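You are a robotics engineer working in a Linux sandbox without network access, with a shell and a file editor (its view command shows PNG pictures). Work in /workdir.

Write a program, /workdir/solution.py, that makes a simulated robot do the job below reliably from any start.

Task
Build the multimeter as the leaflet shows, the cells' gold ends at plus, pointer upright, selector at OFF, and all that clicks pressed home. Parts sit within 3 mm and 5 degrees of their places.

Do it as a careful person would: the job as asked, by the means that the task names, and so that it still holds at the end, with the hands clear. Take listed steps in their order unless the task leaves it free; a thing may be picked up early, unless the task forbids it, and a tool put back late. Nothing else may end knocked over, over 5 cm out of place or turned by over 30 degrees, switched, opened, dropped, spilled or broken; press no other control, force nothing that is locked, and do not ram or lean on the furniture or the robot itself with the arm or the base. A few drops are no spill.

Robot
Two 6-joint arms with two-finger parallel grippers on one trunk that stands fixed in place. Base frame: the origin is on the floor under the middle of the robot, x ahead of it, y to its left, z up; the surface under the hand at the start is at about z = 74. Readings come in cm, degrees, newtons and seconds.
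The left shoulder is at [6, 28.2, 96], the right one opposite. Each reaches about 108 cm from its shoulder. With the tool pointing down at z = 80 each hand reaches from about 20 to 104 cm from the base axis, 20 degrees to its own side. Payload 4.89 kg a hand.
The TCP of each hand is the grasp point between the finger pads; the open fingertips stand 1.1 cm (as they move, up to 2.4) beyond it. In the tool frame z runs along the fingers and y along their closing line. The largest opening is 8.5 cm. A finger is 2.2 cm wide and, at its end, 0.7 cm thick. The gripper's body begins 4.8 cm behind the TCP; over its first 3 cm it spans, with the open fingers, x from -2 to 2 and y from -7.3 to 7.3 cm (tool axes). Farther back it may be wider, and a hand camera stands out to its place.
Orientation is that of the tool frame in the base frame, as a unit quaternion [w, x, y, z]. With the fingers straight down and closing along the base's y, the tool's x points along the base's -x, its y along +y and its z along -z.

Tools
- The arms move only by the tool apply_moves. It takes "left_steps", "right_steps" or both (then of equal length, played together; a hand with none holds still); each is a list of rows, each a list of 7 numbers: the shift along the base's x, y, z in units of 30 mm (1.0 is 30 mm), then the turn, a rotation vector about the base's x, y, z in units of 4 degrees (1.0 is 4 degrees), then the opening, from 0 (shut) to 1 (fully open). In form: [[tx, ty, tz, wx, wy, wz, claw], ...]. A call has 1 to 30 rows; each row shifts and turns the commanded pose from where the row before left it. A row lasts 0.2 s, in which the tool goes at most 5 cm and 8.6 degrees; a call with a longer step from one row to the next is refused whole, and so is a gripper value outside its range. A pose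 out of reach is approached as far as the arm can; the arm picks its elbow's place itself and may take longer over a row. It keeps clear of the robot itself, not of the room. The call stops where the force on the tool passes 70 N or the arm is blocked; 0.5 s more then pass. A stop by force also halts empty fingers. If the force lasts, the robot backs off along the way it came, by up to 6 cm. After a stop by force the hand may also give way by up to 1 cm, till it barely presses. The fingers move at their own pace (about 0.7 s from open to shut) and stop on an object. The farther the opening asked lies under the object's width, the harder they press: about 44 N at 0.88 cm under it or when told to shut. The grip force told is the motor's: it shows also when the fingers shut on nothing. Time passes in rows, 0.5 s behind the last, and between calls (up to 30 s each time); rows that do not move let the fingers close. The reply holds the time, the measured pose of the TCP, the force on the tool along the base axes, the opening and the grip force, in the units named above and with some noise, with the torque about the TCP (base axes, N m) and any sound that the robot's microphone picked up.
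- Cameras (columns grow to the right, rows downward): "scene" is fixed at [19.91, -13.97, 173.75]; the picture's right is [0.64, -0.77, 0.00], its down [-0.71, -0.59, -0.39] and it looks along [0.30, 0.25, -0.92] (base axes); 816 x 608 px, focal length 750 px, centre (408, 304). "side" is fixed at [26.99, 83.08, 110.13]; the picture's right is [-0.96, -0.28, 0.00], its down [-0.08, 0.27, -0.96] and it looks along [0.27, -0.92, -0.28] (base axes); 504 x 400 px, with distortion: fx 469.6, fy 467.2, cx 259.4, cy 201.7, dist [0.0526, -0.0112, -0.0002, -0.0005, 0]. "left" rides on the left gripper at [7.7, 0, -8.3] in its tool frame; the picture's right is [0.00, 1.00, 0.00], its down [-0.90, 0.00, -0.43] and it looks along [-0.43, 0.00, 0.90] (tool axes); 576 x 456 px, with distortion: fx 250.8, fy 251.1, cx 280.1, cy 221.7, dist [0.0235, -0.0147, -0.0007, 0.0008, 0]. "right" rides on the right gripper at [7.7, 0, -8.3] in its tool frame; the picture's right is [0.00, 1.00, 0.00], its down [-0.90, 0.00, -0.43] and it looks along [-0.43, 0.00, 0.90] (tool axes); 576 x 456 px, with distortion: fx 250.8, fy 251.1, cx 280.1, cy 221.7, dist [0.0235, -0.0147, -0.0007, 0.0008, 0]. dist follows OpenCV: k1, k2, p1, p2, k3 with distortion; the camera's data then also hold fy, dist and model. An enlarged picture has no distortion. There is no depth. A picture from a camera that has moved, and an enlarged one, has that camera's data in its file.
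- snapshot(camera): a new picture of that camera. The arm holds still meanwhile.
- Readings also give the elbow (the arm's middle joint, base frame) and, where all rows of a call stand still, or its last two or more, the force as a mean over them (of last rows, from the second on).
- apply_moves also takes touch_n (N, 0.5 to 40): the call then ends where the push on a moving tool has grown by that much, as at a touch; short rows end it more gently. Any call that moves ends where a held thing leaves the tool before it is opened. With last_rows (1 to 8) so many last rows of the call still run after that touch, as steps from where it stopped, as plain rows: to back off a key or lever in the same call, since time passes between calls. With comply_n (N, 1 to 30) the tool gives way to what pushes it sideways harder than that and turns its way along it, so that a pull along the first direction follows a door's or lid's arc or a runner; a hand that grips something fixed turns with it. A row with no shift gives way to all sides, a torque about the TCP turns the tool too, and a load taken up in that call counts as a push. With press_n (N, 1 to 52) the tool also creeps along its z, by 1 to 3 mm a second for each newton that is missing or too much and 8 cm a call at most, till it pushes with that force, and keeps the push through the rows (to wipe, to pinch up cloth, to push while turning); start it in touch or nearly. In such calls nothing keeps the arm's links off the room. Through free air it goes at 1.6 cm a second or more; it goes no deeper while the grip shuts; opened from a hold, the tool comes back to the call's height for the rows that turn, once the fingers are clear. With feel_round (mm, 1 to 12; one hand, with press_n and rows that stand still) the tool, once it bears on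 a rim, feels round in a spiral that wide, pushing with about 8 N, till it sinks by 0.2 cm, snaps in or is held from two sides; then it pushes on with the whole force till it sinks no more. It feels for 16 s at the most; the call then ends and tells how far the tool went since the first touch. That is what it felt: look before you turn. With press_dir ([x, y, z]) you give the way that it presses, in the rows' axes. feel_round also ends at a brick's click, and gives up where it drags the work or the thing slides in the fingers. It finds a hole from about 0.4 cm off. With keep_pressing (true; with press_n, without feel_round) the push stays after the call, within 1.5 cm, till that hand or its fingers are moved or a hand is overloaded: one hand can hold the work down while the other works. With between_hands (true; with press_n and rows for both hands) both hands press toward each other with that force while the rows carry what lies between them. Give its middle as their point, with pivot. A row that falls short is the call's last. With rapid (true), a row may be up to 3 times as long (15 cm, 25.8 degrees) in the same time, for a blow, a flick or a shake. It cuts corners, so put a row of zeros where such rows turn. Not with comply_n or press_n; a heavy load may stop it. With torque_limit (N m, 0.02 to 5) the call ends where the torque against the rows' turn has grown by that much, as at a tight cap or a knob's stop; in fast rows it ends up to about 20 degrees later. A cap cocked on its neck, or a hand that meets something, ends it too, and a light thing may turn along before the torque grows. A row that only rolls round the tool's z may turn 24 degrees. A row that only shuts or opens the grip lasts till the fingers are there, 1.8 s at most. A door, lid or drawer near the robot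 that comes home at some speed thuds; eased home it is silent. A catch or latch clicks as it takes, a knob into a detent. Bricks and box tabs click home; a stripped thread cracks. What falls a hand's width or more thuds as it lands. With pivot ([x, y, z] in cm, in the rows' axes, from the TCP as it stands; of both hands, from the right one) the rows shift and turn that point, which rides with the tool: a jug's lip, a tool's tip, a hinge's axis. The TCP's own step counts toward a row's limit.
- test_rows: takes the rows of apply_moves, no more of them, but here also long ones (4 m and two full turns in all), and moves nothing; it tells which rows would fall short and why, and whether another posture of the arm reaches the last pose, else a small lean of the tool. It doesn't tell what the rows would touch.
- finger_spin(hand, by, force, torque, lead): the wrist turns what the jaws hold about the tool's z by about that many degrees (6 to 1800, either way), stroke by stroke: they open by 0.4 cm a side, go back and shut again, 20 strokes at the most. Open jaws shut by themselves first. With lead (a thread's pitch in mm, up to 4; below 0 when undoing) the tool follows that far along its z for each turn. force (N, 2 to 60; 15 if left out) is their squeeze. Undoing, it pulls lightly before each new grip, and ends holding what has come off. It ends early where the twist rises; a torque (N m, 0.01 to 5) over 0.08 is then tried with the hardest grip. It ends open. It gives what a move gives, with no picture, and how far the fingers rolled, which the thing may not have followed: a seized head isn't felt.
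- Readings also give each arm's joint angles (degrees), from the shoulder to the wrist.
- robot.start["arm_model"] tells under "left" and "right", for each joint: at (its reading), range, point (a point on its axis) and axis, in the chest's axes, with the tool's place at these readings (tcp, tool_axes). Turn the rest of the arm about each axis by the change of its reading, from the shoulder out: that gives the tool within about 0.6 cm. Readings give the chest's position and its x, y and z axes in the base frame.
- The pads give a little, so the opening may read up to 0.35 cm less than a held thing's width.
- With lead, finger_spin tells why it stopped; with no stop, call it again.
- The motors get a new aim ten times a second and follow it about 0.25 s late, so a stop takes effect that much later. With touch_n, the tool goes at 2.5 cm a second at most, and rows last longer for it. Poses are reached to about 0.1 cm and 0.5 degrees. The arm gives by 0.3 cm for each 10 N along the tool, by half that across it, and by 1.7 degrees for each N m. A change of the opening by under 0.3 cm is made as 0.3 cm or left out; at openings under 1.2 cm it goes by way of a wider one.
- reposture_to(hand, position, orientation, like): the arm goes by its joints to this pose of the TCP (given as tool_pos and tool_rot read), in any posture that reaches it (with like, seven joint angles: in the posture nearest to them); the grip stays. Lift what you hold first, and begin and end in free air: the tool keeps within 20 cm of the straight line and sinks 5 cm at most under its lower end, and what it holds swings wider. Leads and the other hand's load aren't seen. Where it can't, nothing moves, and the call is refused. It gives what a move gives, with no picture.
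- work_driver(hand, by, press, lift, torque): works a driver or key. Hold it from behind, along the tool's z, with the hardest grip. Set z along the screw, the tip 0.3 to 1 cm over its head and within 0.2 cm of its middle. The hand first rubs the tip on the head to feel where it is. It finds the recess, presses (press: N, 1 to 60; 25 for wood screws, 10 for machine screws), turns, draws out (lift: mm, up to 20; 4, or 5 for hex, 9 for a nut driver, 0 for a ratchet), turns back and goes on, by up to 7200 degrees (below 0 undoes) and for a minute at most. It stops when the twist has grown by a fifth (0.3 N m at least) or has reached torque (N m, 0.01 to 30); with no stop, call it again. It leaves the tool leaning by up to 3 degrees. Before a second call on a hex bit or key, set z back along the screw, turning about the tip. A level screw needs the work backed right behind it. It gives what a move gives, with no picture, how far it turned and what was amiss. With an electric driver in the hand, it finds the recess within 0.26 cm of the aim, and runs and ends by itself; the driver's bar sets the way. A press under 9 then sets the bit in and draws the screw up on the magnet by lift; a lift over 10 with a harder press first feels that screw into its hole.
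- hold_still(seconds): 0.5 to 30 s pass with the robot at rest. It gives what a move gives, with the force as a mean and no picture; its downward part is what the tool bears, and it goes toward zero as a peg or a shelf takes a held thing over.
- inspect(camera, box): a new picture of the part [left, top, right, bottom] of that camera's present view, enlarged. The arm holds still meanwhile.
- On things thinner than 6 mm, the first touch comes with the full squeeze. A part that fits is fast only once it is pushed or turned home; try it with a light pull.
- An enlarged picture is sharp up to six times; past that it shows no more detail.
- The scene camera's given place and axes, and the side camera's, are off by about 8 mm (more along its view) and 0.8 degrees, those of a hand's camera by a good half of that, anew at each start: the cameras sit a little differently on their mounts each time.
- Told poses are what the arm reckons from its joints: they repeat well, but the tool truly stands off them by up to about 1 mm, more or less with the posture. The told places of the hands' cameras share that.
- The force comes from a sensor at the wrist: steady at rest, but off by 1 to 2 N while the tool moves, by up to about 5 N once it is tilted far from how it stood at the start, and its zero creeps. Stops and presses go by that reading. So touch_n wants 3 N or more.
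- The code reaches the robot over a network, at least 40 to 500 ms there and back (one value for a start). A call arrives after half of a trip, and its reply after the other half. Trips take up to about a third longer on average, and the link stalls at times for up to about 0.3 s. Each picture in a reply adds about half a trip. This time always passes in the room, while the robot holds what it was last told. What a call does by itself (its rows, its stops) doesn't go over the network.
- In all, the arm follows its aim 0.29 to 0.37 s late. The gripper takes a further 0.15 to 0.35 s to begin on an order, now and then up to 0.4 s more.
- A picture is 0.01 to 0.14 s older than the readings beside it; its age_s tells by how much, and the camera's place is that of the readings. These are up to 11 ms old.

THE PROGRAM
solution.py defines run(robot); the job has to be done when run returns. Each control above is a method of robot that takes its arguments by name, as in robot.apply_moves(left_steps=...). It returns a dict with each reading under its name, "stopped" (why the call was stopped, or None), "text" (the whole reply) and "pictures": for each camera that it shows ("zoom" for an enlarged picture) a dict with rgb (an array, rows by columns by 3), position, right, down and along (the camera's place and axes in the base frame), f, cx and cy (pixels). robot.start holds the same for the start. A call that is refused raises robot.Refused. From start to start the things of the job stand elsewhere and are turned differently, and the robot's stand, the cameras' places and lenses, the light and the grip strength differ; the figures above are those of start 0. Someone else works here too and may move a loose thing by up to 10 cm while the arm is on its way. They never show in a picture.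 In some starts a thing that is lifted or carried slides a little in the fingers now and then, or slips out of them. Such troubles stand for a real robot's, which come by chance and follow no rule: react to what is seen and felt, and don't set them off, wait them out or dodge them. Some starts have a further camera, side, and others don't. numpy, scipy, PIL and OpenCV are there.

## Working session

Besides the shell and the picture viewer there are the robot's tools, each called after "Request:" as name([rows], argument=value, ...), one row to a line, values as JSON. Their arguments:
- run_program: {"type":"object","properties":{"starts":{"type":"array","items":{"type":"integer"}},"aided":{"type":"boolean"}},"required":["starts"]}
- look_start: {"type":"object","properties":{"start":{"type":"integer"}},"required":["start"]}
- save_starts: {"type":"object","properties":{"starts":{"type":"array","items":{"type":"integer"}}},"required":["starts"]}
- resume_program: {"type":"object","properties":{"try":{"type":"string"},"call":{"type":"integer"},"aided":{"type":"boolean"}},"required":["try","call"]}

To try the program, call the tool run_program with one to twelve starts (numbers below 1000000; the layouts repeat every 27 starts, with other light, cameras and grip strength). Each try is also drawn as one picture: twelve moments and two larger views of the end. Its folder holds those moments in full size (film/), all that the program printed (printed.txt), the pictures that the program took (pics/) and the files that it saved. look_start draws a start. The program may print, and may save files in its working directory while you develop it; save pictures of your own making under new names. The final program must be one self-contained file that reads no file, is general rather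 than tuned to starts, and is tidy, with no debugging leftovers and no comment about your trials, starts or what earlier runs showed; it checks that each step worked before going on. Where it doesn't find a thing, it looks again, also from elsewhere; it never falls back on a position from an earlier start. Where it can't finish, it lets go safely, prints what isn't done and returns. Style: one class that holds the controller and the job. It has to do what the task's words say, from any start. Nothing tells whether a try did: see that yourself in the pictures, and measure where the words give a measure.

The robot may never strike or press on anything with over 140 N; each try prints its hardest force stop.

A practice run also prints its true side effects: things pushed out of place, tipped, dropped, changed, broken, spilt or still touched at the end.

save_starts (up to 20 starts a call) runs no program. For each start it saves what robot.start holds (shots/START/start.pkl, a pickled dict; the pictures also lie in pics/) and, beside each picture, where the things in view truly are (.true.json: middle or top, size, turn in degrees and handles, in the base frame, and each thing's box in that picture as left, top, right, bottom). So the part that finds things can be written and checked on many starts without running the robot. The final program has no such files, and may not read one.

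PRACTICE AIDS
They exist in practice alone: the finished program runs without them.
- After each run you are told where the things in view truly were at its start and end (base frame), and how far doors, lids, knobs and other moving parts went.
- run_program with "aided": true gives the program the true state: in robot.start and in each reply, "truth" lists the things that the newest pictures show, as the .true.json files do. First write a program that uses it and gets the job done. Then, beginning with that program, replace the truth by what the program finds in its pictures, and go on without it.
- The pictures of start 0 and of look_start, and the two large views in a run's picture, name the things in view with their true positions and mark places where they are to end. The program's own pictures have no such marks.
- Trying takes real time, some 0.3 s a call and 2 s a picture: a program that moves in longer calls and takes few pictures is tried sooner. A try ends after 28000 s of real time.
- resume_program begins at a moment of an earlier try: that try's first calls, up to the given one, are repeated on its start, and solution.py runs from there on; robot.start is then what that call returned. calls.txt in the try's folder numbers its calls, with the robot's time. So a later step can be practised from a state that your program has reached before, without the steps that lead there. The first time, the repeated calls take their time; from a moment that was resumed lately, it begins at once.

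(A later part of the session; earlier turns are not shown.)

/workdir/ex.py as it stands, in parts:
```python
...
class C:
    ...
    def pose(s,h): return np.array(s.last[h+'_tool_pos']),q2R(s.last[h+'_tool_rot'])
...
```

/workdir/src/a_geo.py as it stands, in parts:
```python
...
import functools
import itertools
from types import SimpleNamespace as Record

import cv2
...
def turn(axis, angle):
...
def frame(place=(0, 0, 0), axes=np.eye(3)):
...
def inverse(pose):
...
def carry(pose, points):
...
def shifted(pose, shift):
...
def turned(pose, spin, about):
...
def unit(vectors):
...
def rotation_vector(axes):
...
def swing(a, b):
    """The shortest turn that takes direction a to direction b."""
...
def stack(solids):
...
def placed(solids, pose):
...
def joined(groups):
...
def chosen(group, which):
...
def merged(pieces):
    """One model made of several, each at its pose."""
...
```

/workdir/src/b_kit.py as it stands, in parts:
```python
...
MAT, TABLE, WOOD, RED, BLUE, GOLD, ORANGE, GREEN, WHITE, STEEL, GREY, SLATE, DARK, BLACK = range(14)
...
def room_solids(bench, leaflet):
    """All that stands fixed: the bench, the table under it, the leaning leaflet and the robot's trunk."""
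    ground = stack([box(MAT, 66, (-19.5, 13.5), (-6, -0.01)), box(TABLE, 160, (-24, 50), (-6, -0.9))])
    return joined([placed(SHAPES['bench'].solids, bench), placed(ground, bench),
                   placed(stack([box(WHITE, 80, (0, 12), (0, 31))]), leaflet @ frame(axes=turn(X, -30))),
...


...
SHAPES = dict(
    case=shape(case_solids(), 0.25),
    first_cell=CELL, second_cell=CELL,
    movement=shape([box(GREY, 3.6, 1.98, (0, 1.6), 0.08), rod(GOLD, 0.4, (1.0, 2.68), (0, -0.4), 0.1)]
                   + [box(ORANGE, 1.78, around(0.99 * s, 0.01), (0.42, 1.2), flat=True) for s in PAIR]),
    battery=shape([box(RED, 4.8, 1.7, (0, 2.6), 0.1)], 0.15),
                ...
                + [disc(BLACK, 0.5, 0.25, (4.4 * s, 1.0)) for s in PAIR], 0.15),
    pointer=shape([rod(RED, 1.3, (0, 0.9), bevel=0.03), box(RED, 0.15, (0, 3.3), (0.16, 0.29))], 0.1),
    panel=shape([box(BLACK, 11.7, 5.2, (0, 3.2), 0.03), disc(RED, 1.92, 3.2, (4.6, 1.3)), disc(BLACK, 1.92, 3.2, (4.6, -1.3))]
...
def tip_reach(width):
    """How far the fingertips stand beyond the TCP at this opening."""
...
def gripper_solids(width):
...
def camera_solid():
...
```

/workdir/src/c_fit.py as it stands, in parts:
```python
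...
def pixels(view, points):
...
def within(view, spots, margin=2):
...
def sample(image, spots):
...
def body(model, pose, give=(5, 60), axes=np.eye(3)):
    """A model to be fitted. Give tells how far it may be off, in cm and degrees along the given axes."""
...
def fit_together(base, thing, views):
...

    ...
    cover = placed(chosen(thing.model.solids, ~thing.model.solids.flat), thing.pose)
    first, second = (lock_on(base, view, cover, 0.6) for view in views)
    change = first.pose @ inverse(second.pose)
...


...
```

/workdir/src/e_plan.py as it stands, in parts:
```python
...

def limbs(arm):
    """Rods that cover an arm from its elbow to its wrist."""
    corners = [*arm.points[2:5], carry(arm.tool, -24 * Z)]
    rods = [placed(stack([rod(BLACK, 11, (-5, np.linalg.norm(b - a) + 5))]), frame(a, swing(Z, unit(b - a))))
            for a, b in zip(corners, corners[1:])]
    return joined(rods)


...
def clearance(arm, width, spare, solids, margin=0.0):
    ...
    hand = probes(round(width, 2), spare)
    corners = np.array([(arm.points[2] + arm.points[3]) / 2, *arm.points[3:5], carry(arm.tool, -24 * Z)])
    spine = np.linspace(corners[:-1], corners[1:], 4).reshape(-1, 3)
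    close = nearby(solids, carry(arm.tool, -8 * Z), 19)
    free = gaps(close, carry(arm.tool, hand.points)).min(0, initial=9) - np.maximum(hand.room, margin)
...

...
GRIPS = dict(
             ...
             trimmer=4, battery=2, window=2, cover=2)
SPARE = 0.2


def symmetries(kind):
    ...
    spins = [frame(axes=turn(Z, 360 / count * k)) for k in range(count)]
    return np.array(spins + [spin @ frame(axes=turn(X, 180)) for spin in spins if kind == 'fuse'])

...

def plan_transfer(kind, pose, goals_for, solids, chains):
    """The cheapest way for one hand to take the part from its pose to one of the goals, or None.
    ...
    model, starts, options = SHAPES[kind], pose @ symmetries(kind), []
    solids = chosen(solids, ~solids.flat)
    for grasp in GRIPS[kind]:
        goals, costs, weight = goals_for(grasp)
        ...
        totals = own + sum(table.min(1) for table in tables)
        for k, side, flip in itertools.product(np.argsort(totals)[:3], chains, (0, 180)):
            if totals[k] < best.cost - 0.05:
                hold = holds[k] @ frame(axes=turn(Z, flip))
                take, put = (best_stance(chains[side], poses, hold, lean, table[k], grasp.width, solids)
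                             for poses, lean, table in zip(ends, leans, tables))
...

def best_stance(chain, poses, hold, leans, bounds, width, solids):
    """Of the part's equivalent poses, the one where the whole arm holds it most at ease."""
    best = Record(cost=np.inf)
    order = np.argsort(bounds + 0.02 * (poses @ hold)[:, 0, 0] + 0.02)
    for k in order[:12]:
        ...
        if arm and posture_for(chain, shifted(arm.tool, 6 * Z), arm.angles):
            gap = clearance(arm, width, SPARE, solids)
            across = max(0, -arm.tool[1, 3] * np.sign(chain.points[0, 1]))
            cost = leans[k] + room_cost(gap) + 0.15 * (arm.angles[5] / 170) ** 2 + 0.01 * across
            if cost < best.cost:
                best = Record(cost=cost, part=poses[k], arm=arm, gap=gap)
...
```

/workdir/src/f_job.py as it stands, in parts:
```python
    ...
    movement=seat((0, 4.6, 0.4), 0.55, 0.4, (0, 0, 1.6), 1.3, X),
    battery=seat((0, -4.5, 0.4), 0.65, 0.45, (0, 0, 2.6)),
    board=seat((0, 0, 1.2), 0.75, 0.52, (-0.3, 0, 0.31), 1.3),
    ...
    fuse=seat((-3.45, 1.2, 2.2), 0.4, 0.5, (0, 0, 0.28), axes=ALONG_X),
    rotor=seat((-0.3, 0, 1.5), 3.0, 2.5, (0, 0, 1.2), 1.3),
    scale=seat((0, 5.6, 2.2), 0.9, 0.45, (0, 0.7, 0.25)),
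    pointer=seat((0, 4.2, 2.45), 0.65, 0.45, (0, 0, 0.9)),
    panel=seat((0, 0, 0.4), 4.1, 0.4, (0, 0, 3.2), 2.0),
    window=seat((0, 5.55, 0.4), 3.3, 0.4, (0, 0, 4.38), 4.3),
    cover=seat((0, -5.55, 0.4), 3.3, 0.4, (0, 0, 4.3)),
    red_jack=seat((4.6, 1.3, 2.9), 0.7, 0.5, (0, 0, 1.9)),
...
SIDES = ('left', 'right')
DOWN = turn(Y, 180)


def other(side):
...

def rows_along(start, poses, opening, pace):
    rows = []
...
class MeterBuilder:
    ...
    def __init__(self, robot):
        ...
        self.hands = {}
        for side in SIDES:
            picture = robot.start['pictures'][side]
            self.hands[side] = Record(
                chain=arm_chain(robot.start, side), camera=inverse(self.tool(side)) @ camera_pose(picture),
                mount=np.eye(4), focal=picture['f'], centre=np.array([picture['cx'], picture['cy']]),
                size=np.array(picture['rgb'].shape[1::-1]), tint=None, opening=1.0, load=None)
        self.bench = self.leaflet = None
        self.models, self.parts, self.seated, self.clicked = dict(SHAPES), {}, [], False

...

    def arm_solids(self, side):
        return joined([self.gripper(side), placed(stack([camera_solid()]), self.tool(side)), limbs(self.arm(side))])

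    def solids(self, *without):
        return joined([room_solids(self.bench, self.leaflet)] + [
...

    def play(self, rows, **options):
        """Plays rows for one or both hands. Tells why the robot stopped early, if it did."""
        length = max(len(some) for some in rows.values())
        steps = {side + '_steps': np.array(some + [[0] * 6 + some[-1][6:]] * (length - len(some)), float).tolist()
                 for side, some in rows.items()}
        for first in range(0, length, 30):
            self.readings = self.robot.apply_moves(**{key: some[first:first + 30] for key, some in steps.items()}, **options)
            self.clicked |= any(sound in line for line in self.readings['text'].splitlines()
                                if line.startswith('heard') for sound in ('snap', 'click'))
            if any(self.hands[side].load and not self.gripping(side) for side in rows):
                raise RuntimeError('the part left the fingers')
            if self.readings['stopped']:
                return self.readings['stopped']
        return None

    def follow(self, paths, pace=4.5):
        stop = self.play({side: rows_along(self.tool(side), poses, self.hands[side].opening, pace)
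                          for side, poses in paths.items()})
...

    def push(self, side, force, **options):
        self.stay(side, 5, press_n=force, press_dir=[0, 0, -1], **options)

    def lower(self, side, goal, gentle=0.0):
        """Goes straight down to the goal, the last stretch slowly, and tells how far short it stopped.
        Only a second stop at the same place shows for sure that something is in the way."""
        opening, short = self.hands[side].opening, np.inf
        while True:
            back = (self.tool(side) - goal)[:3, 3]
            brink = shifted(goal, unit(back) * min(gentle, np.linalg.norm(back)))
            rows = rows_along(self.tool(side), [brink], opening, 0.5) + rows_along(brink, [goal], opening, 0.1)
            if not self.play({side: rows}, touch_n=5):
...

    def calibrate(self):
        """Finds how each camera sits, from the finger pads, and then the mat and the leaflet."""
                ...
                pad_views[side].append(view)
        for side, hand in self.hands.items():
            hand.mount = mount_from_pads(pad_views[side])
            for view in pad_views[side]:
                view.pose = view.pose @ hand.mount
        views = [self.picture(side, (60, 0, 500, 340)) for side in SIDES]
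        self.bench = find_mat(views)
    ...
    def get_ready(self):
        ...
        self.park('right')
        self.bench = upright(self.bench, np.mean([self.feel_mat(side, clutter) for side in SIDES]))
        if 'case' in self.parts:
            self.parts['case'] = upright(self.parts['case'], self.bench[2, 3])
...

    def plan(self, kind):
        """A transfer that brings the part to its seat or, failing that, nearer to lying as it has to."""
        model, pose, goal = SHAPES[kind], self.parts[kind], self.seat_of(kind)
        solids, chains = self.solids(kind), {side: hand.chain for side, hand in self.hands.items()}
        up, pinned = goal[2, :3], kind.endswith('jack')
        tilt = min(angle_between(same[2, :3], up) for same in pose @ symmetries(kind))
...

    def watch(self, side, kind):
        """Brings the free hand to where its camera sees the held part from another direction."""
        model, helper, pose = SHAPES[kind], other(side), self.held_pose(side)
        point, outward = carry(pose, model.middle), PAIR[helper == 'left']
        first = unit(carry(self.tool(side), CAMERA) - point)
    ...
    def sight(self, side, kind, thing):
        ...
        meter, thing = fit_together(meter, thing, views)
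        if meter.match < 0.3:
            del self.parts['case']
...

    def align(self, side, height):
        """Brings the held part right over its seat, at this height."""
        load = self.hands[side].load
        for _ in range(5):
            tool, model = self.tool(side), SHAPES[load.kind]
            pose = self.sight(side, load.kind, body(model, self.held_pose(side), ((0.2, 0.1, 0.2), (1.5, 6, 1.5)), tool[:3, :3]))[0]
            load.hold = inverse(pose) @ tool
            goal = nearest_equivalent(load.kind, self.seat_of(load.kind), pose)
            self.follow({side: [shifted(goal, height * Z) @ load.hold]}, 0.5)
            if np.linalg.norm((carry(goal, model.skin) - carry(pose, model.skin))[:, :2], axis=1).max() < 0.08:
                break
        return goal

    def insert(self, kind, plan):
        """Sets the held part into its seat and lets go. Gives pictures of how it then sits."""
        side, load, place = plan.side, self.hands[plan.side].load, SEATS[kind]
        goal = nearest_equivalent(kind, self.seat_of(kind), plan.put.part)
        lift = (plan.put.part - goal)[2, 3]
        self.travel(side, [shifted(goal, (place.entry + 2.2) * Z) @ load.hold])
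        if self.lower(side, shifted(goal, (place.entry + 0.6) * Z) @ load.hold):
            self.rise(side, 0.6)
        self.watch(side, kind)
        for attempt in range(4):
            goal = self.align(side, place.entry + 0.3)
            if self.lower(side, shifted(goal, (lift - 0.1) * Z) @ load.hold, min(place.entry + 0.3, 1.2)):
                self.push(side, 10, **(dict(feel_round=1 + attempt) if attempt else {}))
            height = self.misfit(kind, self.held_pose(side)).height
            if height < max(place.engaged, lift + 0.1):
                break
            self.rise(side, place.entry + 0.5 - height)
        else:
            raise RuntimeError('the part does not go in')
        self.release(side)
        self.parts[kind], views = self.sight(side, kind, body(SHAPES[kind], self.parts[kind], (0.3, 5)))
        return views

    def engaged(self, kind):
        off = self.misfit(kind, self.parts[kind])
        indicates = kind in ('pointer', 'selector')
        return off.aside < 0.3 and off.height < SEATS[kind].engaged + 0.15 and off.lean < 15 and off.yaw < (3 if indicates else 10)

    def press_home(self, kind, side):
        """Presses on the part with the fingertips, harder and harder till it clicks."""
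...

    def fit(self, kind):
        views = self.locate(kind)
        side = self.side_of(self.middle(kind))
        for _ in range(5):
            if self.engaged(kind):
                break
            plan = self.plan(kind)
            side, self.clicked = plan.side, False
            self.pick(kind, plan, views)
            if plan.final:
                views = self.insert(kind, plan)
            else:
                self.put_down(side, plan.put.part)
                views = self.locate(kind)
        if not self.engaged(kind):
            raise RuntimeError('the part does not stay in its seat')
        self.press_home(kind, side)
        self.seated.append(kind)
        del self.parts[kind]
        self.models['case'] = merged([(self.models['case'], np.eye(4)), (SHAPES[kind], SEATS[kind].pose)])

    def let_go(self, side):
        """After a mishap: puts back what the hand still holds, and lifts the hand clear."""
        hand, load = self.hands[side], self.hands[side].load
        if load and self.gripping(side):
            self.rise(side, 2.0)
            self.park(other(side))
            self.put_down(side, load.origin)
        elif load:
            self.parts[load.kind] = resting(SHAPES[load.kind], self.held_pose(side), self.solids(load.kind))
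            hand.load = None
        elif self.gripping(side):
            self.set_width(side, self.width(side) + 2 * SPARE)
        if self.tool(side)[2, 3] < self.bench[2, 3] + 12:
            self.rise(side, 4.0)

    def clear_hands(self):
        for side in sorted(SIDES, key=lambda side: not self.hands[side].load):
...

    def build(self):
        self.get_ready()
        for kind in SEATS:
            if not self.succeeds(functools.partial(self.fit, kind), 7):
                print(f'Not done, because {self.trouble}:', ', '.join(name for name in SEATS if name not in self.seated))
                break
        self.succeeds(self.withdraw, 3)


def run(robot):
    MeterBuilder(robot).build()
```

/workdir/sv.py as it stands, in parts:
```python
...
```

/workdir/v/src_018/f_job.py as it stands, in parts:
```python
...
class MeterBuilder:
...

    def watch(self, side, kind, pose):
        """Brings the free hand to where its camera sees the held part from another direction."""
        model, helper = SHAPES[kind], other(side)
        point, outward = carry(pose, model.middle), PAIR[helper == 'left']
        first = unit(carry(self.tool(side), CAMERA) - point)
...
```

View /workdir/runs/019_start4/film.png

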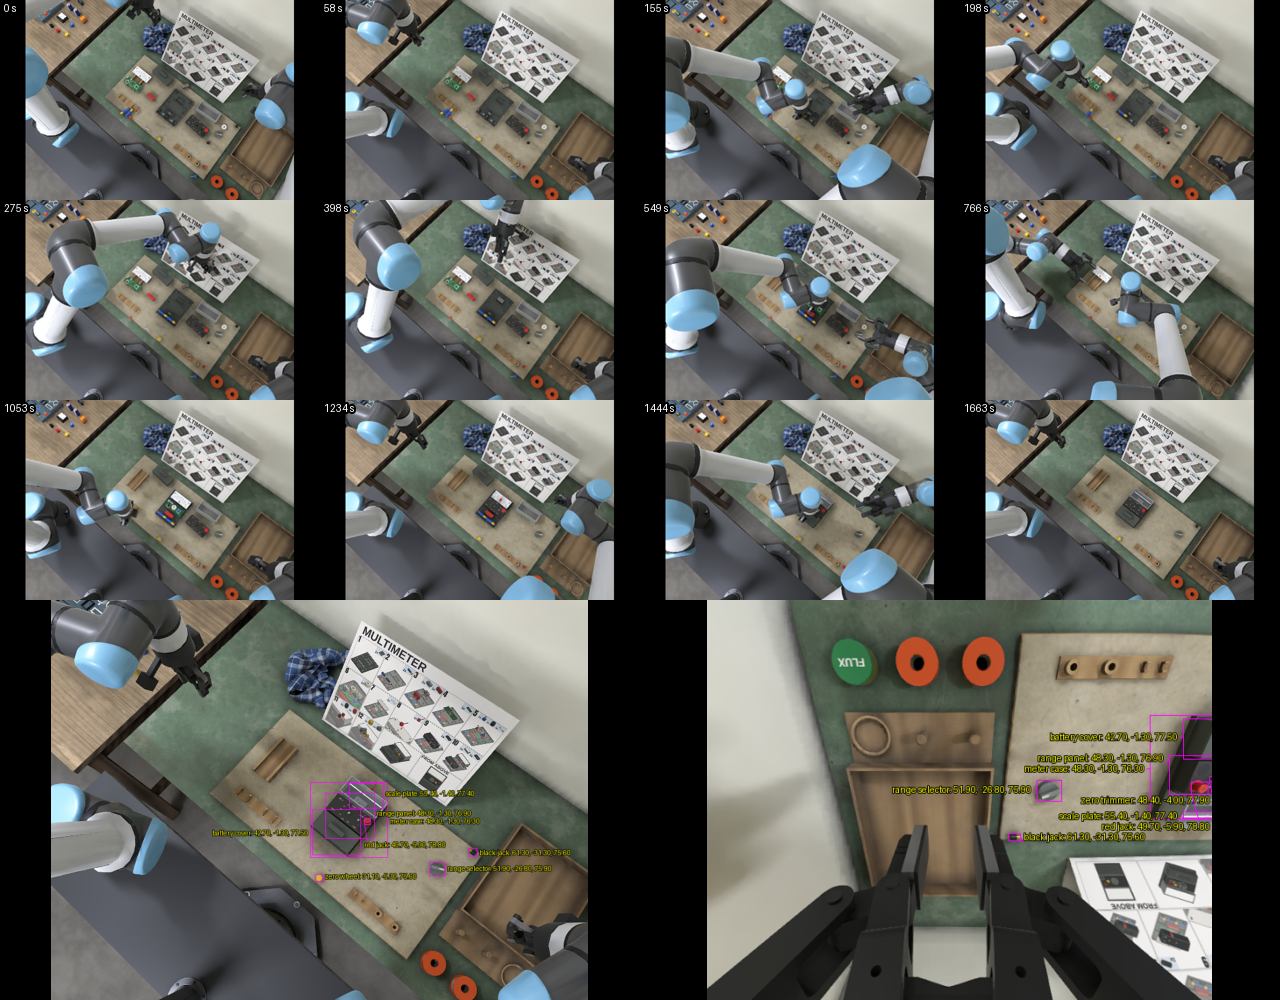

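```bash
cd /workdir; cat t3.py | head -50; cat lib.py; grep -n "short\|meet" runs/019_start18/log.txt | cut -c1-420 | head -6
```

```text
from lib import *
import lib
from t2 import setup,M
NAMES={'meter case':'case','block battery':'battery','switch rotor':'rotor','scale plate':'scale','round cell':'cell','battery cover':'cover','range board':'board','meter fuse':'fuse','buzzer':'buzzer','zero trimmer':'trimmer','range panel':'panel','range selector':'selector','zero wheel':'wheel','red jack':'red_jack','black jack':'black_jack'}
_settle=lib.settle; LOG={}
def settle(fit,views,known):
    flat=rate(fit.model,lying_flat(fit.model,fit.pose,known),views,known,True); LOG[id(fit.model)]=(fit.merit-flat.merit,angle_between(fit.pose[:3,2],Z)); return _settle(fit,views,known)
lib.settle=settle
def run(s,verbose=False):
    t0=time.time()
    V,B,F,tint=setup(s); B[2,3]=74.95
    Lf=find_leaflet(V[6:],B); known=room_solids(B,Lf); T=truth(s)['things']; found={}; line=[]
    for kinds in LOOKALIKES:
        if kinds[0]=='battery':
            hs=[('left' if 'left' in f else 'right') for f in sorted(glob.glob(rundir(s)+'/g*.pkl'))]; R=[]
            for h in('left','right'):
                W=[mkview(rundir(s)+'/f%d_%s.pkl'%(w,h),M[s,h]) for w in (30,100)]
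                for v in W: v.marks=[body(shape(pad_solids(v.width),.1),v.tool)]
                R.append(rig([v for v,k in zip(V,hs) if k==h]+W,(.3,.6)))
            bs=[body(f.model,f.pose,((.5,.5,.02),(.1,.1,3))) for f in found.values()]+[body(SHAPES['bench'],B,((.5,.5,.002),(.01,.01,1)))]
            adjust(bs,R,(.3,.2,.14,.1,.07,.05))
            for v,k in zip(V,hs): v.pose=v.pose@R[k=='right'].offset
            B=bs[-1].pose; known=room_solids(B,Lf)
            for f,b in zip(found.values(),bs): f.pose=b.pose; known=joined([known,placed(f.model.solids,f.pose)])
        fits=tell_apart({k:SHAPES[k] for k in kinds},V[:6],B,known)
        line+=[k+':NONE' for k in kinds if k not in fits]
        for kind,f in fits.items():
            if kind=='case':
                a,b=[lettering(f.pose@frame(axes=turn(Z,q)),V[:6]) for q in (0,180)]; line.append('L%d/%d'%(a,b))
                if b>a: f.pose=f.pose@frame(axes=turn(Z,180))
            found[kind]=f; known=joined([known,placed(f.model.solids,f.pose)])
            c=middle_of(f); tt=[t for t in T if NAMES[t['name']]==kind or NAMES[t['name']]=='cell' and 'cell' in kind]
            d,ft=LOG[id(f.model)]; tilt=angle_between(f.pose[:3,2],Z)
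            if not tt:
                if f.merit<.55 or not f.flat or kind=='pointer' and tilt>5: line.append('%s:m%.2f t%.0f d%.2f'%(kind,f.merit,tilt,d))
                continue
            t=min(tt,key=lambda t:np.linalg.norm(c-t['centre'])); e=c-t['centre']
            lying='cell' in kind or kind=='fuse'; want=90 if lying else t['tilt']
            yaw=(np.degrees(np.arctan2(f.pose[1,0],f.pose[0,0]))-t['yaw']+180)%360-180 if kind in('case','board','scale','panel','selector') and want==0 else 0
            if np.abs(e).max()>.3 or f.merit<.5 or abs(tilt-want)>6 or abs(yaw)>5 or not f.flat: line.append('%s:e%.1f m%.2f t%.0f/%.0f(%.0f d%.2f)'%(kind,np.linalg.norm(e),f.merit,tilt,want,ft,d)+(' YAW%.0f'%yaw if abs(yaw)>5 else ''))
    print(s,'%.0fs'%(time.time()-t0),' | '.join(line),flush=True)
    pickle.dump((B,Lf,{k:f.pose for k,f in found.items()}),open('v/found%d.pkl'%s,'wb'))
    return V,found
if __name__=='__main__':
    S=[int(a) for a in sys.argv[1:]]
    for s in S: V,found=run(s,len(S)==1)
    if len(S)==1: grid([draw(v,[(f.model,f.pose) for f in found.values()]) for v in V[:6]],3)
import glob,pickle,json,time,sys
for f in sorted(glob.glob('/workdir/src/[a-f]_*.py')): exec(compile(open(f).read(),f,'exec'))
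np.set_printoptions(precision=3,suppress=True,linewidth=170)
from sv import rundir,truth
def mkview(f,mount=np.eye(4)):
    v=pickle.load(open(f,'rb')); told=frame(v['position'],Rotation.from_matrix(np.array([v['right'],v['down'],v['along']]).T).as_matrix())
    tool=frame(*v['tool']); w=v.get('width') or 8.53
    return Record(pose=told@mount,focal=v['f'],centre=np.array([v['cx'],v['cy']]),image=cv2.GaussianBlur(v['rgb'].astype('f4'),(0,0),.8),rgb=v['rgb'],hand=placed(stack(gripper_solids(w)),tool),tool=tool,width=w)
def draw(v,items,gain=1.,im=None,screens=None):
    if im is None: im=np.clip(v.image[...,::-1]*gain,0,255).astype('u1').copy()
    for m,T in items:
        s=outline(m,T,v,screens)
        if len(s.points)<3: continue
        o,d,px=edge_offsets(v,s,.04)
        for k,p in enumerate(pixels(v,s.points)): cv2.circle(im,(int(p[0]*8),int(p[1]*8)),6,(0,0,255) if abs(o[k])>.025+.6*px or d[k]<.1 else (0,255,0),-1,cv2.LINE_AA,3)
    return im
def grid(ims,cols,out='/workdir/v/a.png',size=(576,454)):
    ims=[cv2.resize(i,size,interpolation=cv2.INTER_AREA) for i in ims]; ims+=[ims[0]*0]*(-len(ims)%cols); cv2.imwrite(out,np.vstack([np.hstack(ims[i:i+cols]) for i in range(0,len(ims),cols)]))
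13:#36      r [25.8, 25.9, 88.88] F[0.0, -0.1, 0.1] w2.6/0.0 ['right hand out of reach, approached as far as the arm can: row 29 (row 29: the arm would meet the other arm; short by 4.1 cm and 0.0 degrees)']
16:#38      r [25.81, 25.9, 88.9] F[-0.1, -0.2, 0.1] w2.6/0.0 ['right hand out of reach, approached as far as the arm can: row 1 (row 1: the arm would meet the other arm; short by 4.2 cm and 0.0 degrees)']
17:#39     {'touch_n': 5} r [25.8, 25.9, 88.78] F[0.1, -0.4, -0.2] w2.6/0.0 ['right hand out of reach, approached as far as the arm can: row 1 (row 1: the arm would meet the other arm; short by 0.4 cm and 0.0 degrees)']
24:#47      r [25.75, 25.9, 88.94] F[0.8, -0.6, 0.0] w2.6/0.2 ['right hand out of reach, approached as far as the arm can: row 29 (row 29: the arm would meet the other arm; short by 4.2 cm and 0.0 degrees)']
27:#49      r [25.76, 25.9, 88.96] F[0.6, -0.3, -0.5] w2.6/0.0 ['right hand out of reach, approached as far as the arm can: row 1 (row 1: the arm would meet the other arm; short by 4.2 cm and 0.0 degrees)']
28:#50     {'touch_n': 5} r [25.76, 25.9, 88.96] F[1.0, -0.4, 0.3] w2.6/0.1 ['right hand out of reach, approached as far as the arm can: row 1 (row 1: the arm would meet the other arm; short by 0.5 cm and 0.0 degrees)']
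```

```bash
cd /workdir; export OMP_NUM_THREADS=1; cat > t16.py <<'E'
from lib import *
from t2 import setup
tiles=[]
for s in range(27):
    V,B,F,tint=setup(s); B,Lf,P=pickle.load(open('v/found%d.pkl'%s,'rb')); row=[]
    for k,xs,ys,z in(('case',np.arange(-6,6,.055),np.arange(-3,-8.5,-.055),.4),('panel',np.arange(-3.2,2.8,.055),np.arange(2.75,-2.75,-.055),3.2)):
        g=level_grid(P[k],xs,ys,z); c=g.reshape(-1,3).mean(0)
        v=max(V[:6],key=lambda v:within(v,pixels(v,g)).mean()*3+unit(v.pose[:3,3]-c)[2]*5)
        im=sample(v.image,pixels(v,g)); im=255*(np.clip(im/np.percentile(im,99.5),0,1))**.8; row.append(im[...,::-1].astype('u1'))
    t=np.hstack(row).copy(); cv2.putText(t,str(s),(2,14),0,.5,(0,255,255)); tiles.append(t)
tiles.append(tiles[0]*0)
cv2.imwrite('v/a.png',np.vstack([np.hstack(tiles[i:i+4]) for i in range(0,28,4)]))
E
python3 t16.py
python3 - <<'E'
import json,numpy as np,pickle
exec(open('/workdir/lib.py').read())
c=json.load(open('/workdir/start0/pics/000_scene.json')); B,_,_=pickle.load(open('/workdir/v/found0.pkl','rb'))
for p in [(355,30),(352,75),(362,108),(400,120),(440,115),(450,80),(476,30),(420,22),(400,138),(60,185),(225,55),(215,10),(150,100)]:
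    r=np.array(c['right'])*(p[0]-408)/750+np.array(c['down'])*(p[1]-304)/750+np.array(c['along']); e=np.array(c['position']); q=e+r*(75-e[2])/r[2]; print(p,carry(inverse(B),q).round(1))
E
```

```text
(355, 30) [-47.4  25.5   0. ]
(352, 75) [-41.5  18.1   0. ]
(362, 108) [-35.9  14.2   0. ]
(400, 120) [-29.7  16.3   0. ]
(440, 115) [-25.5  21.2   0. ]
(450, 80) [-28.6  27.6   0.1]
(476, 30) [-31.7  38.6   0.1]
(420, 22) [-40.1  33.9   0. ]
(400, 138) [-27.5  13.7   0. ]
(60, 185) [-61.9 -26.2   0. ]
(225, 55) [-60.4   7.7   0. ]
(215, 10) [-68.6  13.5   0. ]
(150, 100) [-63.2  -6.5   0. ]
```

View /workdir/v/a.png

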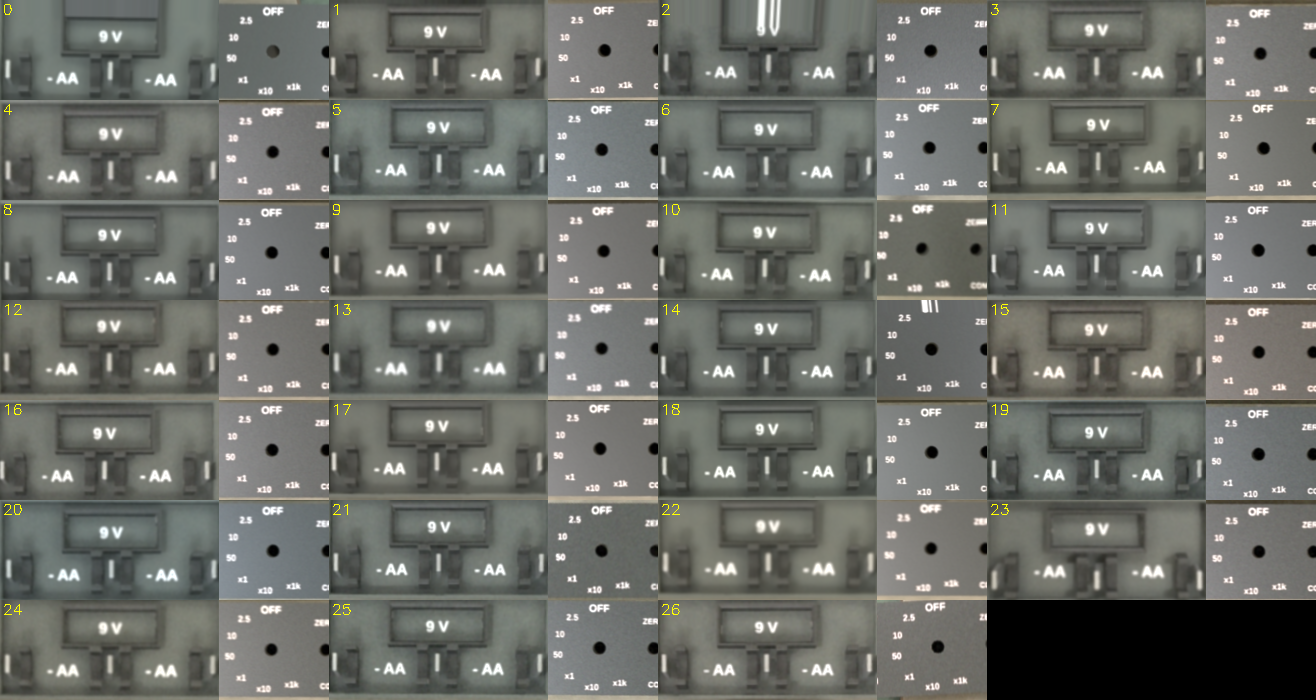

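```bash
cd /workdir; export OMP_NUM_THREADS=1; cp -r src v/src_019; python3 - <<'E'
import re
def sub(f,a,b,n=1):
    s=open(f).read(); assert s.count(a)>=1,(f,a); assert n!=1 or s.count(a)==1,(f,a,s.count(a)); open(f,'w').write(s.replace(a,b))
B='src/b_kit.py'
sub(B,'''    """All that stands fixed: the bench, the table under it, the leaning leaflet and the robot's trunk."""
    ground = stack([box(MAT, 66, (-19.5, 13.5), (-6, -0.01)), box(TABLE, 160, (-24, 50), (-6, -0.9))])
''','''    """All that stands fixed: the bench, its table, the walls, a cloth, the leaning leaflet and the robot's trunk."""
    ground = stack([box(MAT, 66, (-19.5, 13.5), (-6, -0.01)), box(TABLE, 160, (-24, 50), (-6, -0.9)),
                    box(WHITE, (61.5, 70), 160, (-6, 120)), box(WHITE, 200, (42, 50), (-6, 120)),
                    rod(BLUE, 17, (-1, 3.5), (-36.5, 25))])
''')
sub(B,"box(RED, 0.15, (0, 3.3), (0.16, 0.29))], 0.1),","box(RED, 0.15, (0, 3.3), (0.16, 0.29))], 0.1),")
P='src/e_plan.py'
sub(P,'''    """Rods that cover an arm from its elbow to its wrist."""
    corners = [*arm.points[2:5], carry(arm.tool, -24 * Z)]
    rods = [placed(stack([rod(BLACK, 11, (-5, np.linalg.norm(b - a) + 5))]), frame(a, swing(Z, unit(b - a))))
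            for a, b in zip(corners, corners[1:])]
    return joined(rods)
''','''    """Rods that cover an arm from its shoulder to its wrist."""
    corners = bones(arm)
    return joined([placed(stack([rod(BLACK, thick, (-5, np.linalg.norm(b - a) + 5))]), frame(a, swing(Z, unit(b - a))))
                   for a, b, thick in zip(corners, corners[1:], (15, 14, 14, 11, 11, 11))])


def whole_arm(arm, width):
    return joined([placed(stack(gripper_solids(width) + [camera_solid()]), arm.tool), limbs(arm)])
''')
sub(P,'''def limbs(arm):''','''def bones(arm):
    """The corners of an arm's middle line. The upper arm stands out sideways from the forearm."""
    base, shoulder, elbow = arm.points[:3]
    return np.array([base, shoulder, elbow + shoulder - base, *arm.points[2:5], carry(arm.tool, -24 * Z)])


def limbs(arm):''')
sub(P,'''    corners = np.array([(arm.points[2] + arm.points[3]) / 2, *arm.points[3:5], carry(arm.tool, -24 * Z)])
    spine = np.linspace(corners[:-1], corners[1:], 4).reshape(-1, 3)
''','''    corners = bones(arm)[2:]
    spine = np.linspace(corners[:-1], corners[1:], 6).reshape(-1, 3)
''')
sub(P,'''SPARE = 0.2
''','''REVERSIBLE = ('battery', 'fuse', 'rotor')
SPARE = 0.2
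''')
sub(P,'''    return np.array(spins + [spin @ frame(axes=turn(X, 180)) for spin in spins if kind == 'fuse'])''',
'''    upended = turned(np.eye(4), turn(X, 180), SHAPES[kind].middle[2] * Z)
    return np.array(spins + [spin @ upended for spin in spins if kind in REVERSIBLE])''')
sub(P,'''def plan_transfer(kind, pose, goals_for, solids, chains):''','''def plan_transfer(kind, pose, goals_for, solids, workers):''')
sub(P,'''    solids = chosen(solids, ~solids.flat)
    for grasp in GRIPS''','''    for grasp in GRIPS''')
sub(P,"itertools.product(np.argsort(totals)[:3], chains, (0, 180))","itertools.product(np.argsort(totals)[:3], workers, (0, 180))")
sub(P,"best_stance(chains[side], poses, hold, lean, table[k], grasp.width, solids)","best_stance(workers[side], poses, hold, lean, table[k], grasp.width)")
sub(P,'''def best_stance(chain, poses, hold, leans, bounds, width, solids):
    """Of the part's equivalent poses, the one where the whole arm holds it most at ease."""
    best = Record(cost=np.inf)
''','''def best_stance(worker, poses, hold, leans, bounds, width):
    """Of the part's equivalent poses, the one where the whole arm holds it most at ease.
    Stances like those that have failed cost extra."""
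    best, chain = Record(cost=np.inf), worker.chain
''')
sub(P,"gap = clearance(arm, width, SPARE, solids)\n","gap = clearance(arm, width, SPARE, worker.solids)\n")
sub(P,'''            cost = leans[k] + room_cost(gap) + 0.15 * (arm.angles[5] / 170) ** 2 + 0.01 * across
''','''            failures = sum(np.sum(tool[:3, :3] * arm.tool[:3, :3]) > 2.8 for tool in worker.failed)
            cost = leans[k] + room_cost(gap) + 0.15 * (arm.angles[5] / 170) ** 2 + 0.01 * across + 0.2 * failures
''')
E
python3 - <<'E'
exec(open('/workdir/lib.py').read())
st=pickle.load(open('/workdir/shots/0/start.pkl','rb'))
for s in SIDES:
    c=arm_chain(st,s); print(c.points.round(1)); print(c.axes.round(2)); print(st[s+'_elbow'])
E
ls runs/006*/ | head -80 | tr '\n' ' '
```

```text
[[  6.   42.   96. ]
 [  6.   28.2  96. ]
 [  4.7  41.3 138.5]
 [ 42.9  41.2 129.6]
 [ 42.9  28.5 129.6]
 [ 52.9  28.5 119.6]]
[[ 0.  0. -1.]
 [ 0.  1.  0.]
 [ 0.  1.  0.]
 [-0. -1.  0.]
 [ 1. -0.  0.]
 [ 0. -0.  1.]]
[4.7, 41.28, 138.53]
[[  6.  -42.   96. ]
 [  3.7 -28.4  96. ]
 [ 16.8 -39.4 137. ]
 [ 55.1 -32.9 131.8]
 [ 53.  -20.3 131.8]
 [ 62.8 -18.6 121.8]]
[[ 0.    0.    1.  ]
 [-0.17  0.99  0.  ]
 [-0.17  0.99  0.  ]
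 [ 0.17 -0.99  0.  ]
 [-0.99 -0.17 -0.  ]
 [ 0.    0.   -1.  ]]
[16.8, -39.4, 137.03]
battery0.pkl battery0.png battery1.pkl battery1.png bla0.pkl bla0.png bla1.pkl bla1.png bla2.pkl bla2.png buzzer0.pkl buzzer0.png buzzer1.pkl buzzer1.png buzzer2.pkl buzzer2.png calls.txt cell0.pkl cell0.png cell1.pkl cell1.png cell2.pkl cell2.png film film.png fixL0.pkl fixL0.png fixL1.pkl fixL1.png fixL2.pkl fixL2.png fixR0.pkl fixR0.png fixR1.pkl fixR1.png fixR2.pkl fixR2.png fuse0.pkl fuse0.png fuse1.pkl fuse1.png fuse2.pkl fuse2.png mov0.pkl mov0.png mov1.pkl mov1.png mov2.pkl mov2.png pics printed.txt ptr0.pkl ptr0.png ptr1.pkl ptr1.png ptr2.pkl ptr2.png red0.pkl red0.png red1.pkl red1.png red2.pkl red2.png rotor0.pkl rotor0.png rotor1.pkl rotor1.png rotor2.pkl rotor2.png selector0.pkl selector0.png selector1.pkl selector1.png selector2.pkl selector2.png solution.py trimmer0.pkl trimmer0.png trimmer1.pkl trimmer1.png 
```

```bash
cd /workdir; export OMP_NUM_THREADS=1; grep -c "out of reach" runs/01[5-9]*/log.txt; cat > ed.py <<'E'
def sub(f,a,b,n=1):
    f=f if '.' in f else __import__('glob').glob('/workdir/src/%s_*.py'%f)[0]
    s=open(f).read(); assert s.count(a)==n,(f,a[:60],s.count(a)); open(f,'w').write(s.replace(a,b))
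def method(name,new,f='/workdir/src/f_job.py',indent='    '):
    import re
    f=f if '.' in f else __import__('glob').glob('/workdir/src/%s_*.py'%f)[0]
    s=open(f).read(); m=re.search(r'^%sdef %s\(.*?(?=\n+(?:%s\S|\S)|\n*\Z)'%(indent,name,indent),s,re.S|re.M); assert m,name
    open(f,'w').write(s[:m.start()]+new.strip('\n')+s[m.end():])
def func(f,name,new): method(name,new,f,'')
E
python3 - <<'E'
from ed import *
F='f'
sub(F,"window=seat((0, 5.55, 0.4), 3.3, 0.4, (0, 0, 4.38), 4.3),","window=seat((0, 5.6, 0.4), 3.3, 0.4, (0, 0, 4.35)),")
sub(F,"cover=seat((0, -5.55, 0.4)","cover=seat((0, -5.6, 0.4)")
sub(F,"0.65, 0.45, (0, 0, 2.6)),","0.65, 0.45, (0, 0, 2.6), clicks=False),")
sub(F,"(0, 0, 1.2), 1.3),","(0, 0, 1.2), 1.3, clicks=False),")
sub(F,"(0, 0.7, 0.25)),","(0, 0.7, 0.25), clicks=False),")
sub(F,"4.1, 0.4, (0, 0, 3.2), 2.0),","4.1, 0.4, (1.1, 0, 3.2), closing=X),")
sub(F,"DOWN = turn(Y, 180)\n","DOWN = turn(Y, 180)\nTABLE_HEIGHT = 74\n")
func(F,'rows_along','''
def rows_along(start, poses, opening, pace, twist=8):
    """Rows that lead through the poses, each of so many cm and degrees at the most."""
    rows = []
    for pose in poses:
        shift, spin = pose[:3, 3] - start[:3, 3], rotation_vector(pose[:3, :3] @ start[:3, :3].T)
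        count = int(np.ceil(max(np.linalg.norm(shift) / pace, np.linalg.norm(spin) / twist, 0.1)))
        rows += [np.r_[shift / 3 / count, spin / 4 / count, opening].tolist()] * count
        start = pose
    return rows
''')
sub(F,"tint=None, opening=1.0, load=None)","tint=None, opening=1.0, load=None, tried=[])")
sub(F,"self.models, self.parts, self.seated, self.clicked = dict(SHAPES), {}, [], False",
 "self.models, self.parts, self.seated = dict(SHAPES), {}, {}\n        self.clicked, self.presses, self.trouble = False, 0, None")
method('arm_solids','''
    def arm_solids(self, side):
        return whole_arm(Record(points=self.arm(side).points, tool=self.tool(side)), self.width(side))
''')
method('play','''
    def play(self, rows, **options):
        """Plays rows for one or both hands. Tells why the robot stopped early, if it did."""
        length = max(len(some) for some in rows.values())
        steps = {side + '_steps': some + [[0.0] * 6 + some[-1][6:]] * (length - len(some)) for side, some in rows.items()}
        for first in range(0, length, 30):
            self.readings = self.robot.apply_moves(**{key: some[first:first + 30] for key, some in steps.items()}, **options)
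            for sound in re.findall('snap|click|pop', ' '.join(re.findall('heard.*', self.readings['text']))):
                self.clicked = sound != 'pop'
            if any(self.hands[side].load and not self.gripping(side) for side in rows):
                raise RuntimeError('the part left the fingers')
            if 'out of reach' in self.readings['text']:
                raise RuntimeError('a pose was out of reach')
            if self.readings['stopped']:
                return self.readings['stopped']
        return None
''')
sub('a',"import itertools\n","import itertools\nimport re\n")
method('push','''
    def push(self, side, force, **options):
        self.stay(side, 5, press_n=force, press_dir=[0, 0, -1], **options)

    def ease(self, side):
        """Takes back what the arm has given way under a push."""
        for _ in range(2):
            force = self.readings[side + '_contact_force'][2]
            if force > 5:
                self.play({side: rows_along(np.eye(4), [frame(0.028 * force * Z)], self.hands[side].opening, 0.5)})
''')
method('travel','''
    def in_reach(self, side, path):
        rows = rows_along(self.tool(side), path[::-1 - len(path) // 30][::-1], self.hands[side].opening, 400, 181)
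        return 'short' not in self.robot.test_rows(**{side + '_steps': rows})['text']

    def travel(self, side, goals):
        """Moves a hand to the first of the goals to which there is a free way, and tells which that is."""
        for goal in goals:
            path = self.route(side, goal)
            if path and self.in_reach(side, path):
                self.follow({side: path}, 2.0 if self.hands[side].load else 4.5)
                return goal
        raise RuntimeError(f'no free way for the {side} hand')
''')
method('park','''
    def parking_places(self, side):
        return [frame(carry(self.bench, (x * PAIR[side == 'right'], -5, z)), DOWN) for x, z in ((39, 30), (33, 38))]

    def park(self, side):
        places = self.parking_places(side)
        if all(np.linalg.norm((self.tool(side) - place)[:3, 3]) > 2 for place in places):
            self.travel(side, places)
''')
sub(F,'''            hand.mount = mount_from_pads(pad_views[side])
            for view in pad_views[side]:
                view.pose = view.pose @ hand.mount
''','''            self.remount(side, mount_from_pads(pad_views[side]), pad_views[side])
''')
sub(F,"        for side, hand in self.hands.items():\n            self.remount","        for side in SIDES:\n            self.remount")
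sub(F,'''        for side, hand in self.hands.items():
            hand.mount = hand.mount @ rigs[side].offset
        for view in views:
            view.pose = view.pose @ rigs[view.side].offset
''','''        for side in SIDES:
            self.remount(side, rigs[side].offset, views)
''')
sub(F,'''    def calibrate(self):''','''    def remount(self, side, offset, views):
        """Corrects a camera's mount, also in the views that were taken with it."""
        self.hands[side].mount = self.hands[side].mount @ offset
        for view in views:
            if view.side == side:
                view.pose = view.pose @ offset

    def calibrate(self):''')
sub(F,'''        self.bench = upright(self.bench, np.mean([self.feel_mat(side, clutter) for side in SIDES]))
''','''        heights = [self.feel_mat(side, clutter) for side in SIDES]
        self.bench = upright(self.bench, np.mean(heights) if np.ptp(heights) < 0.2 else min(heights))
''')
sub(F,'''        solids, chains = self.solids(kind), {side: hand.chain for side, hand in self.hands.items()}
''','''        solids = self.solids(kind)
        workers = {side: self.worker(side, chosen(solids, ~solids.flat)) for side in SIDES}
''')
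sub(F,"solids, chains)","solids, workers)",2)
sub(F,'''    def plan(self, kind):''','''    def worker(self, side, solids):
        """What a plan for this hand has to mind, the other arm in its parking place included."""
        hand, partner = self.hands[side], posture_for(self.hands[other(side)].chain, self.parking_places(other(side))[0])
        return Record(chain=hand.chain, tried=hand.tried,
                      solids=joined([solids, whole_arm(partner or self.arm(other(side)), FULL_WIDTH)]))

    def plan(self, kind):''')
sub('e',"failures = sum(np.sum(tool[:3, :3] * arm.tool[:3, :3]) > 2.8 for tool in worker.failed)","repeats = sum(np.sum(tool[:3, :3] * arm.tool[:3, :3]) > 2.8 for tool in worker.tried)")
sub('e',"0.2 * failures","0.2 * repeats"); sub('e',"Stances like those that have failed cost extra.","Stances like those already tried on this part cost extra.")
sub(F,'''    def watch(self, side, kind):
        """Brings the free hand to where its camera sees the held part from another direction."""
        model, helper, pose = SHAPES[kind], other(side), self.held_pose(side)
''','''    def watch(self, side, kind, pose):
        """Brings the free hand to where its camera sees a part with this pose from another direction."""
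        model, helper = SHAPES[kind], other(side)
''')
sub(F,"if meter.match < 0.3:","if meter.match < 0.45:")
sub('c',"lock_on(base, view, cover, 0.6)","lock_on(base, view, cover, 2.0)")
method('align','''
    def align(self, side, height):
        """Brings the held part right over its seat, at this height. The arm rounds off very short
        steps, so each correction comes with a hop."""
        load = self.hands[side].load
        for _ in range(4):
            tool, model = self.tool(side), SHAPES[load.kind]
            pose = self.sight(side, load.kind, body(model, self.held_pose(side), ((0.2, 0.1, 0.2), (1.5, 6, 1.5)), tool[:3, :3]))[0]
            load.hold = inverse(pose) @ tool
            goal = nearest_equivalent(load.kind, self.seat_of(load.kind), pose)
            self.follow({side: [shifted(goal, (height + hop) * Z) @ load.hold for hop in (0.5, 0)]}, 1.0)
            if np.linalg.norm((carry(goal, model.skin) - carry(pose, model.skin))[:, :2], axis=1).max() < 0.1:
                break
        return goal
''')
method('insert','''
    def insert(self, kind, plan):
        """Sets the held part into its seat and lets go. Gives pictures of how it then sits."""
        side, load, place = plan.side, self.hands[plan.side].load, SEATS[kind]
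        goal = nearest_equivalent(kind, self.seat_of(kind), plan.put.part)
        lift = (plan.put.part - goal)[2, 3]
        self.travel(side, [shifted(goal, (place.entry + 2.2) * Z) @ load.hold])
        if self.lower(side, shifted(goal, (place.entry + 0.6) * Z) @ load.hold):
            self.rise(side, 0.6)
        self.watch(side, kind, self.held_pose(side))
        for attempt in range(4):
            goal = self.align(side, place.entry + 0.3)
            if self.lower(side, shifted(goal, (lift - 0.1) * Z) @ load.hold, min(place.entry + 0.3, 1.2)) > 0.3:
                self.push(side, 10, **(dict(feel_round=1 + attempt) if attempt else {}))
                self.ease(side)
            height = self.misfit(kind, self.held_pose(side)).height
            if height < max(place.engaged, lift + 0.1):
                break
            self.rise(side, place.entry + 0.5 - height)
        else:
            raise RuntimeError('the part does not go in')
        self.release(side)
        return self.check(side, kind)

    def check(self, side, kind):
        """Sees how the part under the hand sits now, and gives the pictures."""
        self.parts[kind], views = self.sight(side, kind, body(SHAPES[kind], self.parts[kind], (0.3, 5)))
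        return views
''')
method('press_home','''
    def poise(self, kind, side):
        """Brings the fingertips over the point where the part is pressed. Gives the pose in which they touch it."""
        place, case = SEATS[kind], self.parts['case']
        peak = max(carry(self.parts[name], self.models[name].skin)[:, 2].max() for name in (kind, 'case'))
        spot = carry(case, place.top)
        headings = [upright(case, 0)[:3, :3] @ swing(Y, place.closing) @ turn(Z, yaw) @ DOWN for yaw in (0, 180)]
        headings.sort(key=lambda axes: -np.sum(axes * self.tool(side)[:3, :3]))
        self.set_width(side, place.straddle)
        above = self.travel(side, [frame((*spot[:2], peak + 1.3 + tip_reach(place.straddle)), axes) for axes in headings])
        return shifted(above, (spot[2] - peak - 1.3) * Z)

    def press_home(self, kind, side):
        """Presses on the part with the fingertips, harder and harder till it clicks, and looks at it."""
        touch, above = self.poise(kind, side), self.tool(side)
        self.lower(side, shifted(touch, -0.4 * Z), 1.0)
        for force in (14, 26, 38, 52) if SEATS[kind].clicks else (10,):
            self.push(side, force)
            if self.clicked:
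                break
        self.ease(side)
        self.follow({side: [above]}, 0.6)
        self.set_width(side, 5)
        self.presses += 1
        self.check(side, kind)

    def home(self, kind):
        """Whether the part sits as it should. One that stays silent under the hardest press is pressed thrice."""
        low = self.engaged(kind) and self.misfit(kind, self.parts[kind]).height < (0.25 if self.presses else 0.1)
        return low and (not SEATS[kind].clicks or self.presses >= (1 if self.clicked else 3))
''')
method('fit','''
    def fit(self, kind):
        """Finds a part, turns it the right way up, sets it in and presses it home."""
        views, side = self.locate(kind), None
        for _ in range(8):
            if self.home(kind):
                return
            if not self.engaged(kind):
                plan = self.plan(kind)
                self.hands[plan.side].tried += [plan.take.arm.tool, plan.put.arm.tool]
                self.pick(kind, plan, views)
                self.clicked, self.presses = False, 0
                if plan.final:
                    views, side = self.insert(kind, plan), plan.side
                else:
                    self.put_down(plan.side, plan.put.part)
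                    views, side = self.locate(kind), None
            else:
                if side is None:
                    side = self.side_of(self.middle(kind))
                    self.poise(kind, side)
                    self.watch(side, kind, self.parts[kind])
                    self.set_width(side, 5)
                    views = self.check(side, kind)
                else:
                    views = self.press_home(kind, side)
        raise RuntimeError('the part does not go home')

    def take_over(self, kind):
        """From now on the part counts as a piece of the meter."""
        pose = inverse(self.parts['case']) @ self.parts.pop(kind)
        self.seated[kind] = SEATS[kind].pose if SEATS[kind].clicks else pose
        self.models['case'] = merged([(self.models['case'], np.eye(4)), (SHAPES[kind], self.seated[kind])])
        self.clicked, self.presses = False, 0
        for hand in self.hands.values():
            hand.tried = []
''')
sub(F,"        self.presses += 1\n        self.check(side, kind)","        self.presses += 1\n        return self.check(side, kind)")
sub(F,"if self.tool(side)[2, 3] < self.bench[2, 3] + 12:","if self.tool(side)[2, 3] < TABLE_HEIGHT + 13:")
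method('build','''
    def build(self):
        if self.succeeds(self.get_ready, 2):
            for kind in SEATS:
                if not self.succeeds(functools.partial(self.fit, kind), 7):
                    break
                self.take_over(kind)
        if len(self.seated) < len(SEATS):
            print(f'Not done, because {self.trouble}:', ', '.join(kind for kind in SEATS if kind not in self.seated))
        if self.bench is not None:
            self.succeeds(self.withdraw, 3)
''')
E
sed -n '/def fit(self/,/def let_go/p' src/f_job.py
```

```text
runs/015_start3/log.txt:0
runs/016_start3/log.txt:0
runs/017_start3/log.txt:0
runs/018_start10/log.txt:0
runs/018_start14/log.txt:0
runs/018_start3/log.txt:0
runs/019_start10/log.txt:0
runs/019_start15/log.txt:0
runs/019_start18/log.txt:21
runs/019_start4/log.txt:0
    def fit(self, kind):
        """Finds a part, turns it the right way up, sets it in and presses it home."""
        views, side = self.locate(kind), None
        for _ in range(8):
            if self.home(kind):
                return
            if not self.engaged(kind):
                plan = self.plan(kind)
                self.hands[plan.side].tried += [plan.take.arm.tool, plan.put.arm.tool]
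                self.pick(kind, plan, views)
                self.clicked, self.presses = False, 0
                if plan.final:
                    views, side = self.insert(kind, plan), plan.side
                else:
                    self.put_down(plan.side, plan.put.part)
                    views, side = self.locate(kind), None
            else:
                if side is None:
                    side = self.side_of(self.middle(kind))
                    self.poise(kind, side)
                    self.watch(side, kind, self.parts[kind])
                    self.set_width(side, 5)
                    views = self.check(side, kind)
                else:
                    views = self.press_home(kind, side)
        raise RuntimeError('the part does not go home')

    def take_over(self, kind):
        """From now on the part counts as a piece of the meter."""
        pose = inverse(self.parts['case']) @ self.parts.pop(kind)
        self.seated[kind] = SEATS[kind].pose if SEATS[kind].clicks else pose
        self.models['case'] = merged([(self.models['case'], np.eye(4)), (SHAPES[kind], self.seated[kind])])
        self.clicked, self.presses = False, 0
        for hand in self.hands.values():
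            hand.tried = []

    def let_go(self, side):
```

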